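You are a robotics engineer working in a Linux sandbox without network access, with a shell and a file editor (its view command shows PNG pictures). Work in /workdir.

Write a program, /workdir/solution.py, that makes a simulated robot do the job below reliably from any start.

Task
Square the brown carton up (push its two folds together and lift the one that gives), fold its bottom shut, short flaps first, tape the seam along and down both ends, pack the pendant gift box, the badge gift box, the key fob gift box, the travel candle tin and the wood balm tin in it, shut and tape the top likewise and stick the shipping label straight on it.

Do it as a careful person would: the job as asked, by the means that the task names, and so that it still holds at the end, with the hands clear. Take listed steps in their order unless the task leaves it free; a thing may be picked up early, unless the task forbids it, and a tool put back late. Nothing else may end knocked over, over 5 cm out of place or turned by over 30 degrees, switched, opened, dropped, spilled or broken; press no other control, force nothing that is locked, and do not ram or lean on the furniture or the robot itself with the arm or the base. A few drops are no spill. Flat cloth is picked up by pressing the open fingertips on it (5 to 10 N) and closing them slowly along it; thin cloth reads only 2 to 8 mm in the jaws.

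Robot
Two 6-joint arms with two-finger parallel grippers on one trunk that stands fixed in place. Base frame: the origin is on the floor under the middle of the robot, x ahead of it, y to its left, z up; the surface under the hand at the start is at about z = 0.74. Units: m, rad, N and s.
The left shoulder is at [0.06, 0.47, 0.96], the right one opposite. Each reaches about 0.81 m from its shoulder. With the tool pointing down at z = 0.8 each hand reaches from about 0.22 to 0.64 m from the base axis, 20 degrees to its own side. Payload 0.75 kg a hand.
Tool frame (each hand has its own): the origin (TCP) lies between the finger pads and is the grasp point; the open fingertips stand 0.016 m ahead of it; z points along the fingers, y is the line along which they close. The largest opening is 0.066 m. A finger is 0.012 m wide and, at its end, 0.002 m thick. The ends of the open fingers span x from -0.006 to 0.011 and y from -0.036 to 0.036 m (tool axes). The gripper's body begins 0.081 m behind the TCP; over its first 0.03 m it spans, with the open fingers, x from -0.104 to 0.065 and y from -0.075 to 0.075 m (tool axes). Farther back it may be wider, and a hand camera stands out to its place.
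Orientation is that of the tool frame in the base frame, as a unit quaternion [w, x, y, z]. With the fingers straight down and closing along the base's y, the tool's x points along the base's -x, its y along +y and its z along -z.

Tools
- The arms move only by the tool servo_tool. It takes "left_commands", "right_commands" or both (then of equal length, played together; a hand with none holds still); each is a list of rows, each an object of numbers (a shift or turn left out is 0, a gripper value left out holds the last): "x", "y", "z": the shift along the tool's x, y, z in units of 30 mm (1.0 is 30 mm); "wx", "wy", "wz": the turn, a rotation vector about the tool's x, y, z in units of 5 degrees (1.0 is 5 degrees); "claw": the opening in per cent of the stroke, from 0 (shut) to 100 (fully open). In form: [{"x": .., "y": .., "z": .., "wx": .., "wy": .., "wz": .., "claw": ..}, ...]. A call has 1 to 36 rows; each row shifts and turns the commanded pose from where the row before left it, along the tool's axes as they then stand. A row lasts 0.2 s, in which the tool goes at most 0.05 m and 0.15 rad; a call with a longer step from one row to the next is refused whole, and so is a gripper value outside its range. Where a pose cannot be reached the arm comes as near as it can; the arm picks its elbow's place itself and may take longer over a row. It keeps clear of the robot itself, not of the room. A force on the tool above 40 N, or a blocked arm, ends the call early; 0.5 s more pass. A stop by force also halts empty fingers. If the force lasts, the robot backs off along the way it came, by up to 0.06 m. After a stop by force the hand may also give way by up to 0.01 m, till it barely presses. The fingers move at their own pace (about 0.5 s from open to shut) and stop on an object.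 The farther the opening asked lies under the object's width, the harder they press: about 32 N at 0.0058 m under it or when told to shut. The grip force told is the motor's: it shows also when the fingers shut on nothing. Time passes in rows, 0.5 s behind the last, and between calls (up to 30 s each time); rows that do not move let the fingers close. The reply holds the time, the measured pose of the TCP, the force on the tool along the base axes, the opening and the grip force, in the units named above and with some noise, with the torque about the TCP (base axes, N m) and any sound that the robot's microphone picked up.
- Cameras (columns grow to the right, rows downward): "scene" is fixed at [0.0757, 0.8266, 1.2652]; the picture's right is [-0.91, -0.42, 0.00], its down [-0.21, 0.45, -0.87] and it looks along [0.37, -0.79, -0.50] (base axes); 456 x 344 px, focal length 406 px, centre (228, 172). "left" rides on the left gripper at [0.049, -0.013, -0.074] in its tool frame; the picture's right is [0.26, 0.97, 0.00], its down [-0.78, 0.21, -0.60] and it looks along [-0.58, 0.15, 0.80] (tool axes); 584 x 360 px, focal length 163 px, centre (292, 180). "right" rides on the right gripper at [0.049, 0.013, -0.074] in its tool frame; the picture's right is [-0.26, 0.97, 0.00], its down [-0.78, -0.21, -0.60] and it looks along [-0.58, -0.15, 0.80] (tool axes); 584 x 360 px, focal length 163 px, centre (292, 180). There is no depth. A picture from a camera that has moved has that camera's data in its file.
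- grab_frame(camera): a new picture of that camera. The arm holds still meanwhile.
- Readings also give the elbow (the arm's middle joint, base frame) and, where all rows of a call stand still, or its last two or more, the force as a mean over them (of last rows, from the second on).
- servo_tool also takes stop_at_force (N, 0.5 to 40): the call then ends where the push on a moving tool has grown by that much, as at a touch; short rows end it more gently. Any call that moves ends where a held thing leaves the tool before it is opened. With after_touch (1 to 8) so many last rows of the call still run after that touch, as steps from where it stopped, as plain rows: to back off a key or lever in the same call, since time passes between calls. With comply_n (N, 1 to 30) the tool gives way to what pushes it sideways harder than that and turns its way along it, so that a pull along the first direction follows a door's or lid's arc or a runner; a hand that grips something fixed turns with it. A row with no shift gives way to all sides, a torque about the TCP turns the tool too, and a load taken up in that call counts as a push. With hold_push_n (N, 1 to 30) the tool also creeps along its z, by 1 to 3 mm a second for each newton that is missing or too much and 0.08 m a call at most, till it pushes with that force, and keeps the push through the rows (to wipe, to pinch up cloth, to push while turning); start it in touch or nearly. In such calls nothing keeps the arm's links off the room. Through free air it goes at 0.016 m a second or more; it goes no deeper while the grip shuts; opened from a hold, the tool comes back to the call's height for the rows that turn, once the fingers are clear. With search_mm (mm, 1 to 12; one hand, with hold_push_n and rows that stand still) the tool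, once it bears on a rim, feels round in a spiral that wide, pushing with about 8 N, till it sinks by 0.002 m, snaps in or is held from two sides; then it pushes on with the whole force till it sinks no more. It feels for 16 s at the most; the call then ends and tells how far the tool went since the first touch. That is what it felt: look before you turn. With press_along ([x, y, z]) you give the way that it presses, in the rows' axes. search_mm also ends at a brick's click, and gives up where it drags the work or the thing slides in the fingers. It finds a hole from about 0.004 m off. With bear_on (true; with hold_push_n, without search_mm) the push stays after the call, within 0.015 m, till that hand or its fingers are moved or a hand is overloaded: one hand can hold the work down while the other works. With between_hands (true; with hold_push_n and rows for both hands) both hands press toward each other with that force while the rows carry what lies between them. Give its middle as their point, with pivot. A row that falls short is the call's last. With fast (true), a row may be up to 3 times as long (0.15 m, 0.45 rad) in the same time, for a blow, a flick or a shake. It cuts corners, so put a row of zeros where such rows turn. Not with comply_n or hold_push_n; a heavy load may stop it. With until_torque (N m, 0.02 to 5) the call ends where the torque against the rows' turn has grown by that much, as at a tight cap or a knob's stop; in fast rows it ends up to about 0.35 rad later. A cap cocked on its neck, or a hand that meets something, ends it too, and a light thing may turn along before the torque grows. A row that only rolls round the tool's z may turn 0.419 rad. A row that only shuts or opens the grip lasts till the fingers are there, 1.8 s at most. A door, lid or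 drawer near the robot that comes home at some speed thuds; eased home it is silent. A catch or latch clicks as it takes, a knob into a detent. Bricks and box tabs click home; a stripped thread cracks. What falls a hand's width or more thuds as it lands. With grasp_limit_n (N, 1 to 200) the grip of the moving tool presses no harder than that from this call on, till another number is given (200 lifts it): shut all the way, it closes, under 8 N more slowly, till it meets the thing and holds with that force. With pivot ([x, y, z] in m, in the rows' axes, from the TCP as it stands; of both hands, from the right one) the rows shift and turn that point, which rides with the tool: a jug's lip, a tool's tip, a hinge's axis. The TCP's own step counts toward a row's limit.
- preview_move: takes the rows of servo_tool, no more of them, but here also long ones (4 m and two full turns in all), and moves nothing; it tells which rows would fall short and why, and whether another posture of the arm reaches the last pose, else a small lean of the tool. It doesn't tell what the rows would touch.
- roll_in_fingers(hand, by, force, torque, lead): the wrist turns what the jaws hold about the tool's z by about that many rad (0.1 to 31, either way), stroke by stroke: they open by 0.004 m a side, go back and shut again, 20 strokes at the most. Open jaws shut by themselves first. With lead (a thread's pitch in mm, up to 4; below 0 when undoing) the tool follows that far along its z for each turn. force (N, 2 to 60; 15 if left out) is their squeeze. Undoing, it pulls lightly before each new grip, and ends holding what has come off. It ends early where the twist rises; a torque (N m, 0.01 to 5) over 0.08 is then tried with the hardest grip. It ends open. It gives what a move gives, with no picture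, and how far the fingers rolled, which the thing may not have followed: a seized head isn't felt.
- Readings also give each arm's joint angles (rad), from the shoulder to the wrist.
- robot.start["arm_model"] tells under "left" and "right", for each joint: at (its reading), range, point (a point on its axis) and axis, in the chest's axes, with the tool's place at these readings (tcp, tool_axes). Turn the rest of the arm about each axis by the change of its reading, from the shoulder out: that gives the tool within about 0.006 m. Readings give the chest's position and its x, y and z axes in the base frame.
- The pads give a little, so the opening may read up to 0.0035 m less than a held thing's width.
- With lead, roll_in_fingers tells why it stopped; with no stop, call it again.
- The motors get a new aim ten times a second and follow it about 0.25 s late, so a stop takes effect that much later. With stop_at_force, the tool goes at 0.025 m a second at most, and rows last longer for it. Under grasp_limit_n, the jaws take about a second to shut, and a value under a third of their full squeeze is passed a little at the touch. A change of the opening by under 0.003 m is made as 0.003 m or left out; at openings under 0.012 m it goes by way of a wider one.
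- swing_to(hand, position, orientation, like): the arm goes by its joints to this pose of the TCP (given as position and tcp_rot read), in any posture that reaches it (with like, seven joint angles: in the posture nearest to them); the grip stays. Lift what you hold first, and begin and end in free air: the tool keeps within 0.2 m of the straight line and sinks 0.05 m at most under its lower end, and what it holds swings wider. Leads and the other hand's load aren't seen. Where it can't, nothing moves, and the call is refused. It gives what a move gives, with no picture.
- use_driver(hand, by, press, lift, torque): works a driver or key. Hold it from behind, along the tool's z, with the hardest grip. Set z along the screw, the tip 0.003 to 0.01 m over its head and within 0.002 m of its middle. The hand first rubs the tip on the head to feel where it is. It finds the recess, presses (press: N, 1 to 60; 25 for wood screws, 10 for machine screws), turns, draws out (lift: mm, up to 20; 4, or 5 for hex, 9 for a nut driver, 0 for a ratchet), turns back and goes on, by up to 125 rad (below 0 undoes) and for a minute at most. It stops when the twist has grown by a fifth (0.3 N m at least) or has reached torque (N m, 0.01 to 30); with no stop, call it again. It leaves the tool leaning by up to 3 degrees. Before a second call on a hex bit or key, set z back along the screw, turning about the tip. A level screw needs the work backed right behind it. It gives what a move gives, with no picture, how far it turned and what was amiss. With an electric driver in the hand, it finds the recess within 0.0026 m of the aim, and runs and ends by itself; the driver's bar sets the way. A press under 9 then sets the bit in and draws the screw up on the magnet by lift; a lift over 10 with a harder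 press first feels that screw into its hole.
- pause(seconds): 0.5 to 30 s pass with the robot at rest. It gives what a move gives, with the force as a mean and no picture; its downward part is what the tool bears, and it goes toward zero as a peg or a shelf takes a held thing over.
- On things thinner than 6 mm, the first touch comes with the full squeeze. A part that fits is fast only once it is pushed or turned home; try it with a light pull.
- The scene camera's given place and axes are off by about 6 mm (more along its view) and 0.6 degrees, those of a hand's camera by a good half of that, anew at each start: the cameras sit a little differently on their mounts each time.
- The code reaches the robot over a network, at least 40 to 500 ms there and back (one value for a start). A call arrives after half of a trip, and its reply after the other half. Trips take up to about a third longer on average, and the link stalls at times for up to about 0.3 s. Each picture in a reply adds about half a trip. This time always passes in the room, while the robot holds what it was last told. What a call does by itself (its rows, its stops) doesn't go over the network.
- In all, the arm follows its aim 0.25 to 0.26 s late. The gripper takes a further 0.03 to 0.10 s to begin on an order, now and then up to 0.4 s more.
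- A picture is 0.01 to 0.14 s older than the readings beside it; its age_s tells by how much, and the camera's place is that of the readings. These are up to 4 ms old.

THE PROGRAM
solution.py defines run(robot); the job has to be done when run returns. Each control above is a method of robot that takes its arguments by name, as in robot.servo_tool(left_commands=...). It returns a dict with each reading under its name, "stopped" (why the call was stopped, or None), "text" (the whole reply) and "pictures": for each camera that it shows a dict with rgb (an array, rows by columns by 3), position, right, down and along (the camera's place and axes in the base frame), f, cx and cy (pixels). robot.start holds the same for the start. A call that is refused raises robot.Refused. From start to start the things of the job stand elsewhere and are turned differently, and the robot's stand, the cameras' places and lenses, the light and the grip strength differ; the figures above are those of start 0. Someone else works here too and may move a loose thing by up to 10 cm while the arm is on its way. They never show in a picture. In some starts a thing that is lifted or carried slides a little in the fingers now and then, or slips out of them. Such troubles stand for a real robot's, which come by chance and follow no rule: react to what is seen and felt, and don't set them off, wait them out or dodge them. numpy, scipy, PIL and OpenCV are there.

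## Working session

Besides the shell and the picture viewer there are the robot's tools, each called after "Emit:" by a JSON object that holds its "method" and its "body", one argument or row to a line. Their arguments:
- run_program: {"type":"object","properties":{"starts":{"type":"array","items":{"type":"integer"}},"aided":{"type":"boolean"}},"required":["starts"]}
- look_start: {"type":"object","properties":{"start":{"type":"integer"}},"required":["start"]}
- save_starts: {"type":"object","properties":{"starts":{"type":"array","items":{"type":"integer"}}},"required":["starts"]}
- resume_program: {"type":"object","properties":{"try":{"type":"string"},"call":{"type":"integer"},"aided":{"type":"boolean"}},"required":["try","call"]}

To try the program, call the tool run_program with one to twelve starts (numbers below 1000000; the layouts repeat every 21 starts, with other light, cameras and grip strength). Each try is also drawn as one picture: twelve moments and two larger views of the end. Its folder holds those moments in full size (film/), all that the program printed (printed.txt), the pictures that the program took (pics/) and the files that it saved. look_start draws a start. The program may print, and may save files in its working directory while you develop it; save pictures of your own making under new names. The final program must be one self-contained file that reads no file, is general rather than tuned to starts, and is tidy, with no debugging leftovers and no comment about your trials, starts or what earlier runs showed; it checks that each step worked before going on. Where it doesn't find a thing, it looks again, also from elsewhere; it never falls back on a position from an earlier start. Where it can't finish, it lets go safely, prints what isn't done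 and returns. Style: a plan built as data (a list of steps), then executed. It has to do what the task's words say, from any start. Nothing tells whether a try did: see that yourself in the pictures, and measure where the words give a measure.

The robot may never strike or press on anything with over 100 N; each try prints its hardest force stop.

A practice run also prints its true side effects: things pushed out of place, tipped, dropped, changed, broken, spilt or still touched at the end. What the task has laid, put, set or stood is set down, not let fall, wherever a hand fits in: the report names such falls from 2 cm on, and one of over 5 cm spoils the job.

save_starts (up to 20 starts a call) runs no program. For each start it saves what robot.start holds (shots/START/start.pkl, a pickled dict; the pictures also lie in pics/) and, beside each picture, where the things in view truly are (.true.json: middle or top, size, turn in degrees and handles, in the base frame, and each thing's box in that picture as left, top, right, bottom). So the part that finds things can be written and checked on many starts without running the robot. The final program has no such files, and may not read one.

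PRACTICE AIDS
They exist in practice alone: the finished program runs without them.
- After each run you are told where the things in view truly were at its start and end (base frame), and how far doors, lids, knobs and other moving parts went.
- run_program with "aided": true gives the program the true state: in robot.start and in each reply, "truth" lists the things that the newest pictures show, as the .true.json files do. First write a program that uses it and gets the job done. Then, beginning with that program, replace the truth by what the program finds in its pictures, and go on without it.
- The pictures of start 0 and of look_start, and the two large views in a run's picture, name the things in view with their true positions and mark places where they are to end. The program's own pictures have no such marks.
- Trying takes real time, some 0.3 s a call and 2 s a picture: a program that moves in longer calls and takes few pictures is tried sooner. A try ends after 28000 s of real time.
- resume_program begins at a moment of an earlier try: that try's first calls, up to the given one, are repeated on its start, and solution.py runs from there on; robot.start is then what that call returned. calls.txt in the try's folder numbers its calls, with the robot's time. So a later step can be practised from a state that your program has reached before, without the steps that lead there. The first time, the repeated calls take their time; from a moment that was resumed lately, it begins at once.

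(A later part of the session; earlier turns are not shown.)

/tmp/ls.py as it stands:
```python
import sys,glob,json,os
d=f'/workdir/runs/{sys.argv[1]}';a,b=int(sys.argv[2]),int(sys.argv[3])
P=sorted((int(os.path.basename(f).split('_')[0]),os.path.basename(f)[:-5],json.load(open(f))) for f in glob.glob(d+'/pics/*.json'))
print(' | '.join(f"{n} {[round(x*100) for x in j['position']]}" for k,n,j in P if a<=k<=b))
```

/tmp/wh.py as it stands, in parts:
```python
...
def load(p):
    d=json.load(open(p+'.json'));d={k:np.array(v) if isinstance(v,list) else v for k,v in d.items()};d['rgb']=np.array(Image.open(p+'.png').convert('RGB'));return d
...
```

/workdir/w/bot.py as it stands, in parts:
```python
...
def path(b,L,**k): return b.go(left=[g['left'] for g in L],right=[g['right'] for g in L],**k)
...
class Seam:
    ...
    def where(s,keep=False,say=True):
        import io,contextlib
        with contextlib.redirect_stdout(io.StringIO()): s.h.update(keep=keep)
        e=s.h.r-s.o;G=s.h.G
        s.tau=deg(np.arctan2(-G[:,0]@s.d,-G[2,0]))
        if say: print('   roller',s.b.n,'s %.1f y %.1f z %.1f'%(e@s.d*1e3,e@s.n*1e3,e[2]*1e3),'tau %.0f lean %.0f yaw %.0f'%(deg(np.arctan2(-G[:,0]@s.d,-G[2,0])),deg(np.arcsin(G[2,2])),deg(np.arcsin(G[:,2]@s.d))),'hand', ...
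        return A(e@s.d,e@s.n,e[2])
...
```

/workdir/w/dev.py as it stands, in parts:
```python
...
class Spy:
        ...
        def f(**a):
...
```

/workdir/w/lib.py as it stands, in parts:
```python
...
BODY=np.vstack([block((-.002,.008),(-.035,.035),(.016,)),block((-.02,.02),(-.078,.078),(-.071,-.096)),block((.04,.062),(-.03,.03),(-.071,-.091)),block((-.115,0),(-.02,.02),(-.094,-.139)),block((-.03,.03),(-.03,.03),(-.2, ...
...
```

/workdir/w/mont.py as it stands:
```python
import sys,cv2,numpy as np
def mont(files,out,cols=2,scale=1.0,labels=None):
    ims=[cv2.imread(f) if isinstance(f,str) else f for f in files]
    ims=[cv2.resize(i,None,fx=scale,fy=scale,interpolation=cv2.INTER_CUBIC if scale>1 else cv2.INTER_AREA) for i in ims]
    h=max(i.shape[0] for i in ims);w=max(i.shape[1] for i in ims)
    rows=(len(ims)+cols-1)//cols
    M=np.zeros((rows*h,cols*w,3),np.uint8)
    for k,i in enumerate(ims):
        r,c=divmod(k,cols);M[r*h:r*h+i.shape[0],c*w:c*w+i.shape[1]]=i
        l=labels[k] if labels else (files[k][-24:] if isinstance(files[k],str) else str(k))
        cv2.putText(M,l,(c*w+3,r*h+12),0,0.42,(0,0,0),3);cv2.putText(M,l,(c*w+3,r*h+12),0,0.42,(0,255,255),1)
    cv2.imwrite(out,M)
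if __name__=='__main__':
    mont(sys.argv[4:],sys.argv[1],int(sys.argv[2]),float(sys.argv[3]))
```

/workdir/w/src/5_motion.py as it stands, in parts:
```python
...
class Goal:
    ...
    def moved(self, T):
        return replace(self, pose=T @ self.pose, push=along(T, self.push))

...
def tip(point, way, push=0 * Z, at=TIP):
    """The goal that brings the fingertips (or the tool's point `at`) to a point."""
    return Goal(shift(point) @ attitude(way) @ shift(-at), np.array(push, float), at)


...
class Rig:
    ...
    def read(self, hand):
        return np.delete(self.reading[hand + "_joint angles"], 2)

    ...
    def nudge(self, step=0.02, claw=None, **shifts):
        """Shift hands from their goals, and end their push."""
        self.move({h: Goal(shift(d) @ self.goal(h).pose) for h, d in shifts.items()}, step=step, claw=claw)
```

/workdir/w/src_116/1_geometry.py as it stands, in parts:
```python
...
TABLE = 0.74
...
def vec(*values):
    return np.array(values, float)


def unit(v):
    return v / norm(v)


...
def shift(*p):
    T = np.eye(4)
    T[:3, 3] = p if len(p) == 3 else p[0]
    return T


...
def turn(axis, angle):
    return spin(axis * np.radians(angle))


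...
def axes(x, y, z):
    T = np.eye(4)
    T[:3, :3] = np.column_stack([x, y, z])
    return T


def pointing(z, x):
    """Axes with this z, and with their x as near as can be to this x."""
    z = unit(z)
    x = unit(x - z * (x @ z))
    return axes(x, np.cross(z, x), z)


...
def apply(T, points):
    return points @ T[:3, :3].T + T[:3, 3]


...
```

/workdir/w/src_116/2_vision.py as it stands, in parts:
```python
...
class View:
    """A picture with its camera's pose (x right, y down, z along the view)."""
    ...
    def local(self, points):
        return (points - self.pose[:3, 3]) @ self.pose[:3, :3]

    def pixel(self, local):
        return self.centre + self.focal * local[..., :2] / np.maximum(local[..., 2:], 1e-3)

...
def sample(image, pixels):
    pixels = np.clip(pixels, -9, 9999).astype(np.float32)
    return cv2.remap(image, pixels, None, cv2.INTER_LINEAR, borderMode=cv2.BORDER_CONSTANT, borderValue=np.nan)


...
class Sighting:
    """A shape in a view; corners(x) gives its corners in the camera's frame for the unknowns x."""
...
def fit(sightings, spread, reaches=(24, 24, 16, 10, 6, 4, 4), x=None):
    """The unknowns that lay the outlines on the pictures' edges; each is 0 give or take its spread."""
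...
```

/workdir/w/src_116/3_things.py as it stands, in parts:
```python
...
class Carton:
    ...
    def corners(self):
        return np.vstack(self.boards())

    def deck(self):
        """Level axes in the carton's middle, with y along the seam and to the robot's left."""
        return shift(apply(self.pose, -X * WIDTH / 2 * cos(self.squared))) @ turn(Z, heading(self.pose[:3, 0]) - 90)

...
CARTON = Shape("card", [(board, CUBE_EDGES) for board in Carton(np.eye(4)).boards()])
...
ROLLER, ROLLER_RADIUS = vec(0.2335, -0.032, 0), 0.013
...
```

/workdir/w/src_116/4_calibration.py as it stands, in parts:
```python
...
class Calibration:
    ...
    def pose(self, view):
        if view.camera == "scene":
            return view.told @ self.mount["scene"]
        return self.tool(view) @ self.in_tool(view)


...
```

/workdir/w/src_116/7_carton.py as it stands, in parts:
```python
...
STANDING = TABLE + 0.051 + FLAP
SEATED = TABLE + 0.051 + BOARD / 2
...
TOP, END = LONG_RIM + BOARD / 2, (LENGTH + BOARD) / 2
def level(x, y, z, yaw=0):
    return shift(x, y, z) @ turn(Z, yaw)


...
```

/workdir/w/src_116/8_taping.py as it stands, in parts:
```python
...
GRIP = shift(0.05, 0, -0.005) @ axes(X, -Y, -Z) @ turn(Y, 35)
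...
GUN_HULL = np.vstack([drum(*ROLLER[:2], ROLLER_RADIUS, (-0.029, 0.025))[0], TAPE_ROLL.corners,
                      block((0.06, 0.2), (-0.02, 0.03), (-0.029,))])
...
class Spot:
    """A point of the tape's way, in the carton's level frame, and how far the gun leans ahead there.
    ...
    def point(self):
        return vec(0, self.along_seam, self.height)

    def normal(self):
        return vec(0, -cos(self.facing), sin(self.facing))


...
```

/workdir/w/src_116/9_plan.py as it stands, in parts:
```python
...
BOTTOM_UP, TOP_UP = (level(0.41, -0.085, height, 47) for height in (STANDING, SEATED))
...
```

Emit:
{"method": "run_program", "body": {
  "starts": [159,171],
  "aided": true
}}

```text
start 159: the program ran to its end; ended at 409 s after 262 calls; force stops 0; side effects: none; picture: runs/117_start159/film.png
truly, at the start (base frame, m): brown carton middle [0.425, 0.105, 0.742], turned -90.0 degrees; pendant gift box middle [0.31, 0.295, 0.753], turned -86.0 degrees; brown carton inside top [0.38, 0.105, 0.818], turned -90.0 degrees; badge gift box middle [0.315, 0.39, 0.756], turned -96.0 degrees; key fob gift box middle [0.395, 0.3, 0.751], turned -93.0 degrees; travel candle tin middle [0.405, 0.4, 0.759], turned -90.0 degrees; wood balm tin middle [0.435, -0.39, 0.752], turned -90.0 degrees; shipping label middle [0.54, 0.34, 0.815], turned -90.0 degrees; brown carton back bottom flap middle [0.336, -0.045, 0.751], turned to 0.0 degrees (shut 90.0, open 0.0); brown carton back wall middle [0.425, -0.045, 0.751], turned to 178.0 degrees (shut 90.0, open 0.0); brown carton front bottom flap middle [0.336, 0.105, 0.742], turned to 0.0 degrees (shut 90.0, open 0.0); brown carton back top flap middle [0.514, -0.045, 0.751], turned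 to 0.0 degrees (shut 90.0, open 0.0); brown carton left bottom flap middle [0.34, 0.14, 0.748], turned to 0.0 degrees (shut 90.0, open 0.0); label feeder middle [0.566, 0.34, 0.777], turned -90.0 degrees; brown carton left wall middle [0.425, 0.14, 0.748], turned to 2.0 degrees (shut 90.0, open 0.0); brown carton front top flap middle [0.514, 0.105, 0.742], turned to 0.0 degrees (shut 90.0, open 0.0)
truly, at the end (base frame, m): brown carton middle [0.352, -0.136, 0.866], turned -42.0 degrees; pendant gift box middle [0.31, 0.295, 0.753], turned -86.0 degrees; brown carton inside top [0.403, -0.079, 0.911], turned -42.0 degrees; badge gift box middle [0.315, 0.39, 0.756], turned -96.0 degrees; key fob gift box middle [0.395, 0.3, 0.751], turned -93.0 degrees; travel candle tin middle [0.405, 0.4, 0.759], turned -90.0 degrees; wood balm tin middle [0.435, -0.39, 0.752], turned -90.0 degrees; shipping label middle [0.54, 0.34, 0.815], turned -90.0 degrees; brown carton front bottom flap middle [0.377, -0.108, 0.917], turned to 90.4 degrees (shut 90.0, open 0.0); brown carton right bottom flap middle [0.462, -0.129, 0.908], turned to 97.8 degrees (shut 90.0, open 0.0); brown carton left bottom flap middle [0.349, -0.033, 0.909], turned to 96.1 degrees (shut 90.0, open 0.0); brown carton right wall middle [0.489, -0.156, 0.866], turned to 87.4 degrees (shut 90.0, open 0.0); brown carton left wall middle [0.322, -0.007, 0.866], turned to 87.4 degrees (shut 90.0, open 0.0); brown carton back bottom flap middle [0.434, -0.055, 0.917], turned to 90.5 degrees (shut 90.0, open 0.0); brown carton back wall middle [0.459, -0.026, 0.866], turned to 92.6 degrees (shut 90.0, open 0.0); brown carton front top flap middle [0.352, -0.136, 0.778], turned to 0.9 degrees (shut 90.0, open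 0.0)
truly, parts that move: brown carton back bottom flap turns from 90 (shut) to 0 (open) degrees: 0 at the start, 0 to 90.5 on the way, 90.5 at the end; brown carton back wall turns from 90 (shut) to 0 (open) degrees: 178 at the start, 45 to 178 on the way, 92.6 at the end; brown carton front bottom flap turns from 90 (shut) to 0 (open) degrees: 0 at the start, 0 to 90.5 on the way, 90.4 at the end; brown carton back top flap turns from 90 (shut) to 0 (open) degrees: 0 at the start, -0.7 to 2.2 on the way, 2.1 at the end; brown carton left bottom flap turns from 90 (shut) to 0 (open) degrees: 0 at the start, 0 to 172 on the way, 96.1 at the end; brown carton left wall turns from 90 (shut) to 0 (open) degrees: 2 at the start, 2 to 135 on the way, 87.4 at the end; brown carton front top flap turns from 90 (shut) to 0 (open) degrees: 0 at the start, 0 to 5.6 on the way, 0.9 at the end; brown carton left top flap turns from 90 (shut) to 0 (open) degrees: 0 at the start, 0 to 0 on the way, 0 at the end
 [0] m0.99 m0.98 m0.95 [1] >> 76  front [0.413, -0.011, 0.742] yaw -1.0 tilt 0 est [412.9 -15.1 742. ] -1.9 76 w 76.6
 m0.96 [2] >> 90  c 381,6,866 y1 e 0,-5,-0 -0.6 w 88.8
 m0.94 [3] >> 109  c 407,-80,866 y48 e -4,-3,-0 0.1 w 88.2 lb 96
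 m0.94 [4] m0.92 >> 262  c 405,-81,866 y48 e -4,-4,-0 0.5 w 87.4 lb 96
taped True [91.4 87.4]
 [5]

start 171: the program ran to its end; ended at 415 s after 298 calls; force stops 0; side effects: none; picture: runs/117_start171/film.png
truly, at the start (base frame, m): brown carton middle [0.391, 0.121, 0.742], turned -74.0 degrees; pendant gift box middle [0.346, 0.309, 0.753], turned -72.0 degrees; brown carton inside top [0.349, 0.109, 0.818], turned -74.0 degrees; badge gift box middle [0.292, 0.403, 0.756], turned -103.0 degrees; key fob gift box middle [0.441, 0.336, 0.751], turned -98.0 degrees; travel candle tin middle [0.418, 0.423, 0.759], turned -100.0 degrees; wood balm tin middle [0.551, -0.4, 0.752], turned -93.0 degrees; shipping label middle [0.555, 0.34, 0.815], turned -60.0 degrees; brown carton back bottom flap middle [0.348, -0.047, 0.751], turned to 0.0 degrees (shut 90.0, open 0.0); brown carton front bottom flap middle [0.306, 0.097, 0.742], turned to 0.0 degrees (shut 90.0, open 0.0); brown carton left bottom flap middle [0.3, 0.131, 0.748], turned to 0.0 degrees (shut 90.0, open 0.0); brown carton back wall middle [0.433, -0.023, 0.751], turned to 178.0 degrees (shut 90.0, open 0.0); brown carton left wall middle [0.382, 0.155, 0.748], turned to 2.0 degrees (shut 90.0, open 0.0); brown carton back top flap middle [0.518, 0.002, 0.751], turned to 0.0 degrees (shut 90.0, open 0.0); brown carton front top flap middle [0.477, 0.146, 0.742], turned to 0.0 degrees (shut 90.0, open 0.0); brown carton left top flap middle [0.463, 0.179, 0.748], turned to 0.0 degrees (shut 90.0, open 0.0)
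truly, at the end (base frame, m): brown carton middle [0.353, -0.149, 0.866], turned -37.0 degrees; pendant gift box middle [0.346, 0.309, 0.753], turned -72.0 degrees; brown carton inside top [0.399, -0.088, 0.911], turned -37.0 degrees; badge gift box middle [0.292, 0.403, 0.756], turned -103.0 degrees; key fob gift box middle [0.441, 0.336, 0.751], turned -98.0 degrees; travel candle tin middle [0.418, 0.423, 0.759], turned -100.0 degrees; wood balm tin middle [0.551, -0.4, 0.752], turned -93.0 degrees; shipping label middle [0.555, 0.34, 0.815], turned -60.0 degrees; brown carton front bottom flap middle [0.376, -0.119, 0.917], turned to 90.4 degrees (shut 90.0, open 0.0); brown carton right bottom flap middle [0.462, -0.133, 0.909], turned to 95.8 degrees (shut 90.0, open 0.0); brown carton left bottom flap middle [0.342, -0.046, 0.909], turned to 96.2 degrees (shut 90.0, open 0.0); brown carton right wall middle [0.491, -0.157, 0.866], turned to 87.4 degrees (shut 90.0, open 0.0); brown carton back bottom flap middle [0.428, -0.061, 0.917], turned to 90.4 degrees (shut 90.0, open 0.0); brown carton left wall middle [0.313, -0.022, 0.866], turned to 87.4 degrees (shut 90.0, open 0.0); brown carton front top flap middle [0.353, -0.149, 0.778], turned to 0.4 degrees (shut 90.0, open 0.0); red tape gun middle [0.451, -0.282, 0.769], turned 5.0 degrees
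truly, parts that move: brown carton back bottom flap turns from 90 (shut) to 0 (open) degrees: 0 at the start, 0 to 90.5 on the way, 90.4 at the end; brown carton front bottom flap turns from 90 (shut) to 0 (open) degrees: 0 at the start, 0 to 90.5 on the way, 90.4 at the end; brown carton left bottom flap turns from 90 (shut) to 0 (open) degrees: 0 at the start, 0 to 172 on the way, 96.2 at the end; brown carton back wall turns from 90 (shut) to 0 (open) degrees: 178 at the start, 45 to 178 on the way, 92.6 at the end; brown carton left wall turns from 90 (shut) to 0 (open) degrees: 2 at the start, 2 to 135 on the way, 87.4 at the end; brown carton back top flap turns from 90 (shut) to 0 (open) degrees: 0 at the start, -0.7 to 4.5 on the way, 0.4 at the end; brown carton front top flap turns from 90 (shut) to 0 (open) degrees: 0 at the start, 0 to 4.8 on the way, 0.4 at the end; brown carton left top flap turns from 90 (shut) to 0 (open) degrees: 0 at the start, 0 to 0 on the way, 0 at the end
 [0] m1.05 m1.02 m0.90 [1] >> 90  front [0.421, -0.016, 0.742] yaw -3.0 tilt 0 est [423.4 -14.8 742. ] -3.9 77 w 78.4
 m1.00 [2] >> 105  c 379,1,866 y2 e 2,-2,-0 0.2 w 87.6
 m0.88 [3] >> 124  c 406,-84,866 y47 e 1,-0,-0 0.6 w 88.8 lb 96 rb 96
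 m0.86 [4] m0.90 >> 298  c 402,-89,866 y52 e 0,-0,-0 1.0 w 87.4 lb 96 rb 96
taped True [91.2 90.3]
 [5]
```

```bash
cd /workdir; sed -n '/^class Sighting/,$p' w/src/2_vision.py | head -110; sed -n '/^class Carton/,/^CARTON/p' w/src/3_things.py; cat w/src/4_calibration.py
```

```text
class Sighting:
    """A shape in a view; corners(x) gives its corners in the camera's frame for the unknowns x."""
    view: View
    shape: Shape
    corners: callable

    def match(self, x, reach):
        """Look for the colour's edge within `reach` pixels of each point of the outline."""
        view, shape, corners = self.view, self.shape, self.corners(x)
        points = shape.points(corners)
        pixels = view.pixel(points)
        run = view.pixel(points + (corners[shape.j] - corners[shape.i]) * 1e-3) - pixels
        normals = np.c_[run[:, 1], -run[:, 0]] / (norm(run, axis=1)[:, None] + 1e-12)
        sides = sample(shape.draw(view, corners), np.stack([pixels + 1.6 * normals, pixels - 1.6 * normals], 1))
        which = np.where((points[:, 2] > 0.03) & (abs(sides[:, 0] - sides[:, 1]) > 0.6))[0]
        self.which, self.normals, self.edge, self.visible = which, normals[which], pixels[which], 0
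        if not len(which):
            return
        normals = normals[which] * np.sign(sides[which, 1] - sides[which, 0])[:, None]
        steps = np.arange(-reach - 4, reach + 5)
        profile = sample(view.colour(shape.colour), pixels[which, None] + normals[:, None] * steps[:, None])
        windows = np.lib.stride_tricks.sliding_window_view(profile, 9, 1)
        drop = np.nan_to_num(windows @ vec(1, 1, 1, 1, 0, -1, -1, -1, -1) / 4, nan=-1)
        best, rows = (drop - 0.25 * abs(steps[4:-4]) / reach).argmax(1), np.arange(len(which))
        w, found = windows[rows, best], drop[rows, best] > 0.45
        fine = (w[:, 1:8].sum(1) - 3.5 * (w[:, 0] + w[:, 8])) / np.maximum(w[:, 0] - w[:, 8], 0.3)
        self.which, self.normals = which[found], normals[found]
        self.edge = (pixels[which] + normals * (best - reach + fine)[:, None])[found]
        self.visible = int((~np.isnan(windows[:, reach]).any(1)).sum())

    def misses(self, x):
        pixels = self.view.pixel(self.shape.points(self.corners(x), self.which))
        return ((pixels - self.edge) * self.normals).sum(1)


@dataclass
class Fit:
    x: np.ndarray
    spread: np.ndarray
    hits: int
    share: float


def fit(sightings, spread, reaches=(24, 24, 16, 10, 6, 4, 4), x=None):
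    """The unknowns that lay the outlines on the pictures' edges; each is 0 give or take its spread."""
    spread = np.asarray(spread, float)
    x = np.zeros(len(spread)) if x is None else x

    def misses(x):
        return np.concatenate([s.misses(x) for s in sightings])

    for reach in reaches:
        for s in sightings:
            s.match(x, reach)
        r, width = misses(x), max(reach / 4, 1.2)
        slopes = np.column_stack([(misses(x + 1e-3 * step) - r) / 1e-3 for step in np.diag(spread)])
        for _ in range(3):
            weighted = slopes.T / (2 * width * (1 + (r / width) ** 2)) ** 2
            normal = weighted @ slopes + np.eye(len(x))
            x = x - spread * np.linalg.solve(normal, weighted @ r + x / spread)
            r = misses(x)
    hits = int((abs(r) < 2).sum())
    return Fit(x, spread * np.sqrt(np.diag(inv(normal))), hits, hits / max(sum(s.visible for s in sightings), 1))


def best_of(found):
    """The pair (score, thing) with the highest score."""
    return max(found, key=lambda pair: pair[0])


def fit_world(views, shapes, pose, spread, **options):
    """As fit, for rigid shapes that have the pose(x) in the base frame."""
    return fit([Sighting(v, shape, lambda x, v=v, shape=shape: v.local(apply(pose(x), shape.corners)))
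                for v in views for shape in shapes], spread, **options)


def spot(views, shapes, height, yaws):
    """A rough pose for shapes that lie on the table: where they cover the most of their colours."""
    cell = 0.005
    xs, ys = np.arange(0.15, 0.8, cell), np.arange(-0.6, 0.6, cell)
    scores = np.zeros((len(yaws), len(xs), len(ys)), np.float32)
    for shape in shapes:
        z = TABLE + height + shape.corners[:, 2].mean()
        ground = np.dstack([*np.meshgrid(xs, ys, indexing="ij"), np.full(scores.shape[1:], z)])
        votes = np.zeros(scores.shape[1:], np.float32)
        for view in views:
            local = view.local(ground)
            votes += np.nan_to_num(sample(view.colour(shape.colour), view.pixel(local)) - 0.25) * (local[..., 2] > 0.05)
        for score, yaw in zip(scores, yaws):
            corners, patch = apply(turn(Z, yaw), shape.corners)[:, 1::-1] / cell + 50, np.zeros((101, 101), np.float32)
            for n in range(shape.owner[-1] + 1):
                cv2.fillConvexPoly(patch, cv2.convexHull(np.round(corners[shape.owner == n]).astype(np.int32)), 1)
            score += cv2.filter2D(votes, -1, patch / patch.sum(), borderType=cv2.BORDER_CONSTANT)
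    k, i, j = np.unravel_index(scores.argmax(), scores.shape)
    return shift(xs[i], ys[j], TABLE + height) @ turn(Z, yaws[k])
class Carton:
    pose: np.ndarray
    squared: float = 2
    flaps: dict = field(default_factory=dict)

    def boards(self):
        """Corners of the walls and flaps; flaps maps (end, wall) to the angle it is folded in by."""
        rise = WIDTH * vec(-cos(self.squared), sin(self.squared), 0)
        ring = [vec(-LENGTH / 2, -WIDTH / 2, 0), vec(LENGTH / 2, -WIDTH / 2, 0)]
        ring += [ring[1] + rise, ring[0] + rise]
        boards = []
        for wall in range(4):
            a, b = ring[wall], ring[(wall + 1) % 4]
            half, short = norm(b - a) / 2, wall % 2
            T = self.pose @ shift((a + b) / 2) @ turn(Z, heading(b - a))
            thick = (-BOARD / 2, BOARD / 2) if short else (-BOARD + 0.0005, 0.0005)
            hinge, inset = (0.0475, 0.004) if short else (0.051, 0.0035)
            boards.append(apply(T, block((-half, half), thick, (-HEIGHT / 2, HEIGHT / 2))))
            for end in (-1, 1):
                F = T @ shift(0, sum(thick) / 2, end * hinge) @ turn(X, -end * self.flaps.get((end, wall), 0))
                boards.append(apply(F, block((inset - half, half - inset), (-BOARD / 2, BOARD / 2), (0, end * FLAP))))
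        return boards

    def corners(self):
        return np.vstack(self.boards())

    def deck(self):
        """Level axes in the carton's middle, with y along the seam and to the robot's left."""
        return shift(apply(self.pose, -X * WIDTH / 2 * cos(self.squared))) @ turn(Z, heading(self.pose[:3, 0]) - 90)

    def upper_end(self):
        return 1 if self.pose[2, 2] > 0 else -1

    def long_flaps(self):
        return np.array([self.flaps.get((self.upper_end(), wall), 0) for wall in LONG])

    def folded(self, walls, angle):
        """The carton with the upper flaps of these walls at this angle."""
        return replace(self, flaps={**self.flaps, **{(self.upper_end(), wall): angle for wall in walls}})


CARTON = Shape("card", [(board, CUBE_EDGES) for board in Carton(np.eye(4)).boards()])

# ---------------------------------------------------------------- calibration

@dataclass
class Calibration:
    """What the joint readings and the cameras' told poses are off by."""
    offset: dict = field(default_factory=lambda: {hand: np.zeros(6) for hand in HANDS})
    mount: dict = field(default_factory=lambda: {name: np.eye(4) for name in HANDS + ("scene",)})

    SPREAD = 2 * ([0.03, 0.01, 0.01, 0.07, 0.03, 0.07] + [0.004] * 3 + [0.005] * 3) + [0.008] * 3 + [0.01] * 3

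    @classmethod
    def of(cls, x):
        return cls({"left": x[:6], "right": x[12:18]},
                   {"left": nudge(x[6:12]), "right": nudge(x[18:24]), "scene": nudge(x[24:30])})

    def tool(self, view):
        return forward(view.camera, view.joints + self.offset[view.camera])

    def in_tool(self, view):
        return view.in_tool @ self.mount[view.camera]

    def pose(self, view):
        if view.camera == "scene":
            return view.told @ self.mount["scene"]
        return self.tool(view) @ self.in_tool(view)


def calibrate(views):
    """Fit the arms' and cameras' errors to pictures of the flat carton and the open fingers."""
    rough, cache = spot(views, [FLAT], 0, FLAT_YAWS), {}

    def state(x):
        if x.tobytes() not in cache:
            cache.clear()
            cache[x.tobytes()] = Calibration.of(x), apply(slide(rough, x[30:]), FLAT.corners)
        return cache[x.tobytes()]

    def carton_in(view):
        return Sighting(view, FLAT, lambda x: apply(inv(state(x)[0].pose(view)), state(x)[1]))

    def fingers_in(view):
        return Sighting(view, OPEN_FINGERS, lambda x: apply(inv(state(x)[0].in_tool(view)), OPEN_FINGERS.corners))

    sightings = [carton_in(v) for v in views] + [fingers_in(v) for v in views if v.camera != "scene"]
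    result = fit(sightings, Calibration.SPREAD + [0.03, 0.03, 6], reaches=(40, 40, 30, 20, 12, 8, 5, 4, 4))
    if result.share < 0.75:
        raise Trouble("the pictures of the flat carton do not agree")
    return Calibration.of(result.x), flat_carton(slide(rough, result.x[30:]))
```

```bash
cd /workdir; cat > w/strips.py <<'E'
"""strips.py RUN [starts]: rectified end walls of every tape check; prints how far the strip reaches down (mm) and its offset"""
exec(open('/workdir/w/lib.py').read())
import json
from multiprocessing import Pool
def pic(f):
    j=json.load(open(f[:-4]+'.json'));j['rgb']=cv2.imread(f)[...,::-1].copy();return j
def one(d):
    P=sorted((int(os.path.basename(f).split('_')[0]),os.path.basename(f).split('_')[1][:-5],json.load(open(f)),f[:-5]+'.png') for f in glob.glob(d+'/pics/*.json'))
    E=[(a,b) for a,b in zip(P,P[1:]) if a[1]=='left' and b[1]=='right' and b[0]==a[0]+1 and a[2]['position'][0]<.3 and a[2]['position'][1]<.12 and abs(b[2]['position'][0]-.5)<.12 and b[2]['position'][1]<-.15]
    out=[]
    for pair in E:
        bottom=pair[0][2]['position'][2]>1.0
        for p,s in zip(pair,(1,-1)):
            v=View(pic(p[3]),View(pic(f'{d}/pics/000_{p[1]}.png')).white)
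            c=Carton(level(.41,-.085,STANDING if bottom else SEATED,47+90),90,{(e,w):(90 if e==1 or not bottom else 0) for e in(1,-1) for w in range(4)})
            way=pointing(vec(0,-.4,-1),-Z) if s==1 else pointing(vec(.5,.5,-1),-Z)
            cam=tip(vec(0,.16 if s==1 else -.17,.1),way).moved(c.deck()).pose@MOUNT[p[1]];v.pose=cam
            K=c.corners();best=max((fit([Sighting(v,CARTON,lambda x:apply(nudge(x),v.local(K)))],(.008,.008,.008,.04,.04,.04),reaches=r) for r in((24,16,10,6,4,4),(12,8,6,4,4))),key=lambda f:f.share)
            v.pose=cam@inv(nudge(best.x))
            T=c.deck()@shift(0,s*END,TOP)@axes(-s*X,Z,s*Y)
            us,ws=np.arange(-.06,.06,.001),-np.arange(-.006,.08,.001);U,W=np.meshgrid(us,ws);uv=v.pixel(v.local(apply(T,np.dstack([U,W,0*U]))))
            m=sample(v.v,uv)+sample(v.u,uv);base=np.nanmedian(np.c_[m[14:,:12],m[14:,-12:]]);hot=(m-base)>.15
            col=hot[:,50:70].mean(1)>.5;depth=int(np.max(np.where(col)[0],initial=6))-6
            row=np.where(hot[22:34].mean(0)>.5)[0]
            im=cv2.remap((255*(v.rgb[...,::-1]/255.)**.7).astype(np.uint8),*np.moveaxis(uv.astype(np.float32),2,0),cv2.INTER_LINEAR);im[56,::4]=(255,0,0)
            out.append((d.split('start')[-1],p[0],'B' if bottom else 'T',s,depth,(int(row.min())-60,int(row.max())-60) if len(row) else None,round(best.share,2),im))
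    return out
dirs=sorted(glob.glob(f'/workdir/runs/{sys.argv[1]}_*'),key=lambda d:int(d.split('start')[-1]))
if len(sys.argv)>2: dirs=[d for d in dirs if d.split('start')[-1] in sys.argv[2:]]
R=Pool(6).map(one,dirs)
for r in R: print(r[0][0] if r else '-',' | '.join(f'{x[2]}{"last" if x[3]==1 else "first"} {x[4]} {x[5]}'+(f' q{x[6]}' if x[6]<.7 else '') for x in r))
A=[x for r in R for x in r];mont([x[-1] for x in A],'/workdir/w/a.png',10,1.25,[f'{x[0]} {x[2]}{x[3]} {x[4]}' for x in A])
E
grep -n "MOUNT" w/*.py w/src/* | head -5
```

```text
w/lib.py:9:    if cam!='scene': v.joints=inverse(cam,v.told@inv(MOUNT[cam]),joints) if 0 else joints;v.in_tool=inv(forward(cam,joints))@v.told
w/strips.py:17:            cam=tip(vec(0,.16 if s==1 else -.17,.1),way).moved(c.deck()).pose@MOUNT[p[1]];v.pose=cam
```

```bash
cd /workdir; python3 - <<'E'
p='/workdir/w/strips.py';s=open(p).read()
s=s.replace("def pic(f):","""MOUNT={'left':shift(.049,-.013,-.074)@axes(unit(vec(.26,.97,0)),unit(vec(-.78,.21,-.6)),unit(vec(-.58,.15,.8))),'right':shift(.049,.013,-.074)@axes(unit(vec(-.26,.97,0)),unit(vec(-.78,-.21,-.6)),unit(vec(-.58,-.15,.8)))}
for M_ in MOUNT.values(): M_[:3,:3]=Rotation.from_matrix(M_[:3,:3]).as_matrix()
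def pic(f):""")
open(p,'w').write(s)
E
OMP_NUM_THREADS=1 timeout 550 python3 w/strips.py 116 2>&1 | tail -20
```

```text
147 Blast 67 (-27, 22) | Bfirst 58 (-25, 23) | Tlast 79 (-22, 27) | Tfirst 79 (-21, 27)
148 Blast 66 (-27, 23) | Bfirst 58 (-24, 23) | Tlast 79 (-21, 28) | Tfirst 79 (-21, 27)
149 Blast 67 (-27, 23) | Bfirst 58 (-25, 23) | Tlast 79 (-22, 27) | Tfirst 79 (-21, 27)
150 Blast 67 (-28, 22) | Bfirst 57 (-25, 23) | Tlast 79 (-21, 27) | Tfirst 79 (-21, 27)
153 Blast 67 (-27, 22) | Bfirst 58 (-24, 23) | Tlast 79 (-22, 28) | Tfirst 79 (-20, 28)
159 Blast 66 (-28, 22) | Bfirst 37 (-24, 24) | Blast 66 (-27, 22) | Bfirst 37 (-24, 24) | Blast 66 (-27, 22) | Bfirst 57 (-25, 23) | Tlast 79 (-22, 27) | Tfirst 79 (-20, 28)
165 Blast 66 (-27, 22) | Bfirst 58 (-25, 23) | Tlast 79 (-22, 27) | Tfirst 79 (-21, 27)
168 Blast 66 (-27, 22) | Bfirst 58 (-25, 23)
169 Blast 66 (-27, 23) | Bfirst 57 (-25, 23) | Tlast 79 (-22, 28) | Tfirst 79 (-21, 27)
170 Blast 68 (-28, 22) | Bfirst 58 (-25, 23) | Tlast 79 (-23, 26) | Tfirst 79 (-21, 27)
171 Blast 66 (-28, 22) | Bfirst 38 (-25, 23) | Blast 66 (-27, 22) | Bfirst 38 (-25, 23) | Blast 66 (-27, 22) | Bfirst 58 (-25, 23) | Tlast 79 (-22, 27) | Tfirst 79 (-21, 27)
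180 Blast 67 (-27, 23) | Bfirst 58 (-25, 23) | Tlast 79 (-22, 27) | Tfirst 79 (-21, 27)
```

View /workdir/w/a.png

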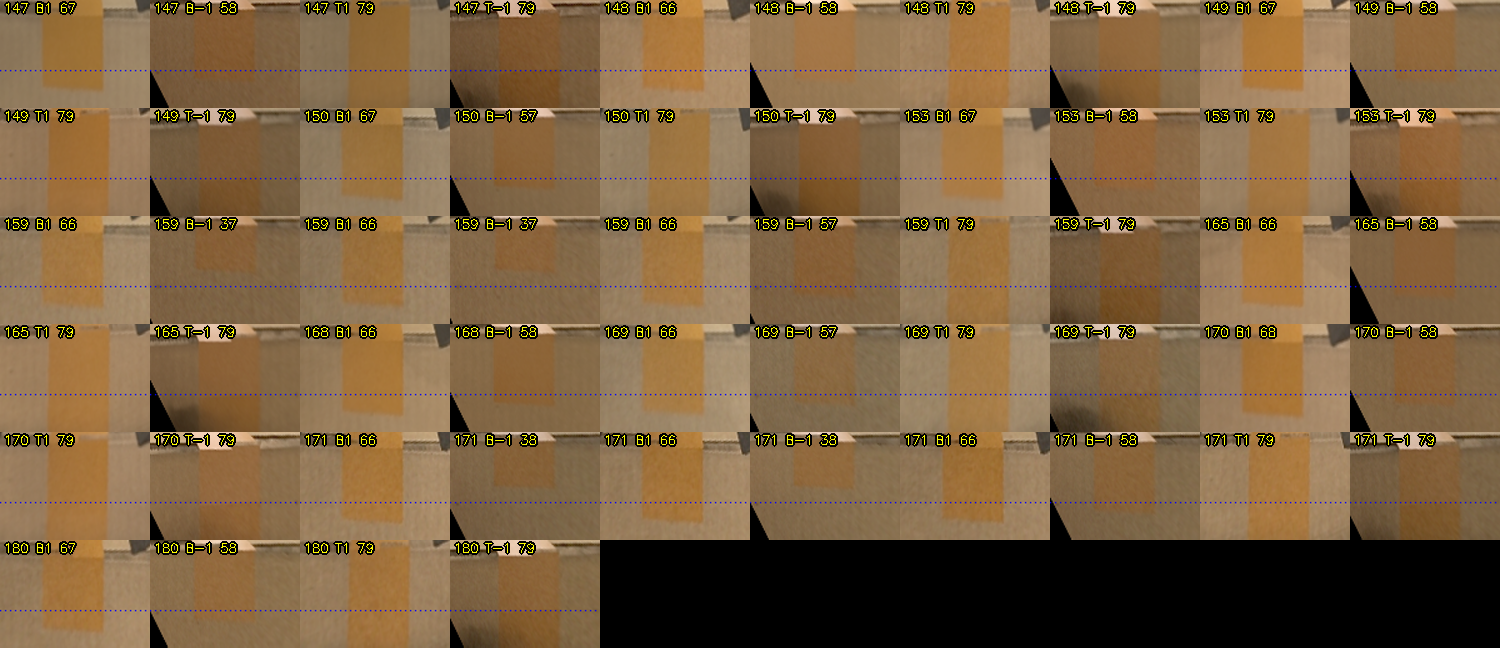

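```bash
cd /workdir; cat w/dabs.py; ls runs | grep -c .; ls -d runs/11[02]_* | wc -l; sed -i 's/col=hot\[:,50:70\].mean(1)>.5;depth=int(np.max(np.where(col)\[0\],initial=6))-6/col=hot[:,50:70].mean(1)>.5;depth=int(np.min(np.where(~col[16:])[0],initial=69))+10/' w/strips.py; for r in 110 112 116; do OMP_NUM_THREADS=1 timeout 180 python3 w/strips.py $r 2>&1 | sed 's/ (-[0-9]*, [0-9]*)//g'; done
cat > /tmp/cl.py <<'E'
exec(open('/workdir/w/lib.py').read())
for depth in (.044,.047,.05):
    spot=Spot(-END,TOP-depth,0,-52);deck=TOP_UP;roller=spot.point()+spot.normal()*(ROLLER_RADIUS+.001)
    gun=deck@shift(roller)@turn(X,-spot.lean)@axes(-Z,-Y,-X)@shift(-ROLLER)
    print(depth,'gun over table',(apply(gun,GUN_HULL)[:,2].min()-TABLE)*1e3,'hand',(apply(gun@GRIP,BODY)[:,2].min()-TABLE)*1e3,ROLLER_RADIUS)
E
python3 /tmp/cl.py
```

```text
exec(open('/workdir/w/lib.py').read())
for d in sorted(sum([glob.glob(f'/workdir/runs/{r}*') for r in sys.argv[1:]],[])):
    if not os.path.exists(d+'/log.pkl'): continue
    L=[e for e in pickle.load(open(d+'/log.pkl','rb')) if e['h']=='right' and e['w']>4];o=[];k=0
    for a,b in zip(L,L[1:]):
        if norm(a['push'][:2])>.5 and norm(b['push'])<.5:
            m=place(forward('right',a['got']))-place(forward('right',a['q']));o.append('%.0f/f%.0f'%((44,25,7,5,25,44)[k%6]-m[2]*1e3,norm(a['push'])));k+=1
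            if k%6==0: o.append('|')
    print(os.path.basename(d),*o)
227
24
63 Blast 67 | Bfirst 59 | Tlast 79 | Tfirst 79
64 Blast 68 | Bfirst 59 | Tlast 79 | Tfirst 79
65 Blast 68 | Bfirst 58 | Tlast 79 | Tfirst 37
66 Blast 66 | Bfirst 59 | Tlast 79 | Tfirst 79
67 Blast 67 | Bfirst 59 | Tlast 79 | Tfirst 79
70 Blast 67 | Bfirst 59 | Tlast 79 | Tfirst 79
75 Blast 67 | Bfirst 59 | Tlast 79 | Tfirst 79
79 Blast 66 | Bfirst 59 | Tlast 79 | Tfirst 79
84 Blast 67 | Bfirst 59 | Tlast 79 | Tfirst 79
85 Blast 68 | Bfirst 59 | Tlast 79 | Tfirst 79
86 Blast 69 | Bfirst 58 | Tlast 79 | Tfirst 79
87 Blast 67 | Bfirst 59 | Tlast 79 | Tfirst 79
105 Blast 68 | Bfirst 59 | Tlast 79 | Tfirst 79
106 Blast 69 | Bfirst 59 | Tlast 79 | Tfirst 79
107 Blast 70 | Bfirst 59 | Tlast 79 | Tfirst 79
108 Blast 67 | Bfirst 58 | Tlast 79 | Tfirst 79
111 Blast 68 | Bfirst 59 | Tlast 79 | Tfirst 79
117 Blast 66 | Bfirst 59 | Tlast 79 | Tfirst 79
123 Blast 66 | Bfirst 59 | Tlast 79 | Tfirst 79 | Tlast 79 | Tfirst 79 | Tlast 79 | Tfirst 79
126 Blast 68 | Bfirst 59 | Tlast 79 | Tfirst 79
127 Blast 67 | Bfirst 58 | Tlast 79 | Tfirst 79
128 Blast 68 | Bfirst 59 | Tlast 79 | Tfirst 79
129 Blast 66 | Bfirst 59 | Tlast 79 | Tfirst 79
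140 Blast 69 | Bfirst 59 | Tlast 79 | Tfirst 79
147 Blast 68 | Bfirst 59 | Tlast 79 | Tfirst 79
148 Blast 67 | Bfirst 59 | Tlast 79 | Tfirst 79
149 Blast 68 | Bfirst 59 | Tlast 79 | Tfirst 79
150 Blast 68 | Bfirst 58 | Tlast 79 | Tfirst 79
153 Blast 68 | Bfirst 59 | Tlast 79 | Tfirst 79
159 Blast 67 | Bfirst 38 | Blast 67 | Bfirst 38 | Blast 67 | Bfirst 58 | Tlast 79 | Tfirst 79
165 Blast 67 | Bfirst 59 | Tlast 79 | Tfirst 79
168 Blast 67 | Bfirst 59
169 Blast 67 | Bfirst 58 | Tlast 79 | Tfirst 79
170 Blast 69 | Bfirst 59 | Tlast 79 | Tfirst 79
171 Blast 67 | Bfirst 39 | Blast 67 | Bfirst 39 | Blast 67 | Bfirst 59 | Tlast 79 | Tfirst 79
180 Blast 68 | Bfirst 59 | Tlast 79 | Tfirst 79
0.044 gun over table 27.261105798570885 hand 102.77844366958944 0.013
0.047 gun over table 24.26110579857088 hand 99.77844366958944 0.013
0.05 gun over table 21.261105798570878 hand 96.77844366958944 0.013
```

```bash
cd /workdir; python3 w/dabs.py 109 113 114 115 117 | cut -c1-200; python3 /tmp/ls.py 110_start65 520 760 | tr '|' '\n' | grep -A4 "5[4-9], -3[0-9], 9" | head -12 | tr '\n' '|'
```

```text
109_start25 44/f3 30/f4 11/f3 8/f4 24/f3 45/f3 | 45/f3 29/f2 11/f3 5/f5 24/f4 51/f4 |
109_start26 48/f5 26/f3 14/f1 0/f5 27/f7 41/f7 | 47/f9 27/f11 8/f3 10/f1 32/f3 44/f3 | 39/f5 29/f4 11/f4
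109_start27 46/f3 28/f4 14/f1 2/f4 28/f4 42/f4 | 42/f3 26/f11 5/f3 7/f1 24/f5 46/f3 |
109_start28 45/f4 27/f3 9/f4 9/f4 25/f4 44/f4 | 47/f3 28/f3 15/f3 8/f5 22/f4 49/f4 |
109_start34 47/f3 26/f2 15/f1 2/f5 28/f5 44/f1 | 43/f5 23/f5 17/f3 4/f3 30/f3 50/f4 | 46/f5 33/f5 6/f1 8/f4
109_start35 48/f4 26/f3 11/f1 5/f5 23/f5 43/f7 | 44/f4 29/f4 7/f3 10/f2 27/f1 46/f5 | 44/f7 25/f4 13/f2
109_start36 47/f4 27/f1 11/f4 3/f5 27/f5 46/f7 | 47/f1 24/f3 13/f1 5/f3 25/f3 43/f7 | 45/f9 31/f1 12/f4
109_start37 49/f4 30/f4 6/f3 3/f5 26/f4 44/f4 | 44/f3 33/f4 12/f3 10/f4 25/f4 52/f4 |
109_start38 46/f3 23/f3 13/f1 3/f4 25/f4 45/f1 | 42/f4 25/f4 8/f1 4/f3 31/f2 43/f4 | 46/f4 22/f5 6/f3
109_start39 49/f3 30/f3 8/f4 4/f5 25/f4 43/f5 | 43/f3 32/f3 11/f2 6/f5 21/f4 50/f4 |
109_start41 48/f4 28/f4 9/f4 5/f5 24/f3 46/f4 | 43/f2 32/f2 7/f3 12/f1 21/f5 48/f1 |
109_start44 50/f4 25/f1 11/f4 4/f5 24/f4 44/f3 | 50/f4 29/f3 15/f2 6/f4 28/f4 44/f3 |
113_start123 50/f5 30/f3 13/f1 6/f5 21/f3 47/f4 | 44/f4 27/f4 5/f4 6/f5 24/f4 50/f4 | 46/f4 31/f3 13/f3 7/f4 25/f4 50/f1 |
114_start11 50/f1 32/f4 6/f3 1/f5 25/f5 43/f5 | 49/f4
114_start117 48/f3 27/f3 13/f4 6/f5 24/f7 43/f4 | 45/f3 34/f3 14/f4 10/f3 22/f5 48/f4 | 49/f1
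114_start123 46/f4 29/f3 12/f5 5/f4 23/f3 45/f3 | 42/f3 25/f3 4/f3 8/f2 28/f2 48/f2 | 49/f5 23/f5 14/f5
114_start44 49/f3 30/f1 6/f3 3/f5 25/f4 48/f1 | 52/f3 25/f3 14/f3 5/f5 25/f4 49/f4 |
115_start11 46/f4 31/f3 7/f3 1/f7 24/f3 44/f5 | 44/f3 25/f3 6/f1 4/f4 21/f3 51/f4 |
115_start123 49/f3 29/f1 10/f4 7/f5 31/f1 45/f4 | 46/f3 31/f2 6/f3 11/f5 28/f4 53/f3 |
115_start129 49/f4 27/f4 10/f3 3/f3 27/f4 46/f4 | 44/f3 34/f2 6/f1 5/f4 27/f4 52/f4 |
117_start159 51/f1 30/f4 6/f3 6/f4 25/f4 43/f3 |
117_start171 49/f1 26/f3 14/f3 5/f4 26/f3 44/f4 |
 595_right [56, -34, 90] | 604_right [57, -34, 91] | 613_right [57, -34, 93] | 625_right [43, -22, 107] | 637_right [37, -17, 107] | 646_right [11, 6, 96] | 659_right [12, 6, 94] |
```

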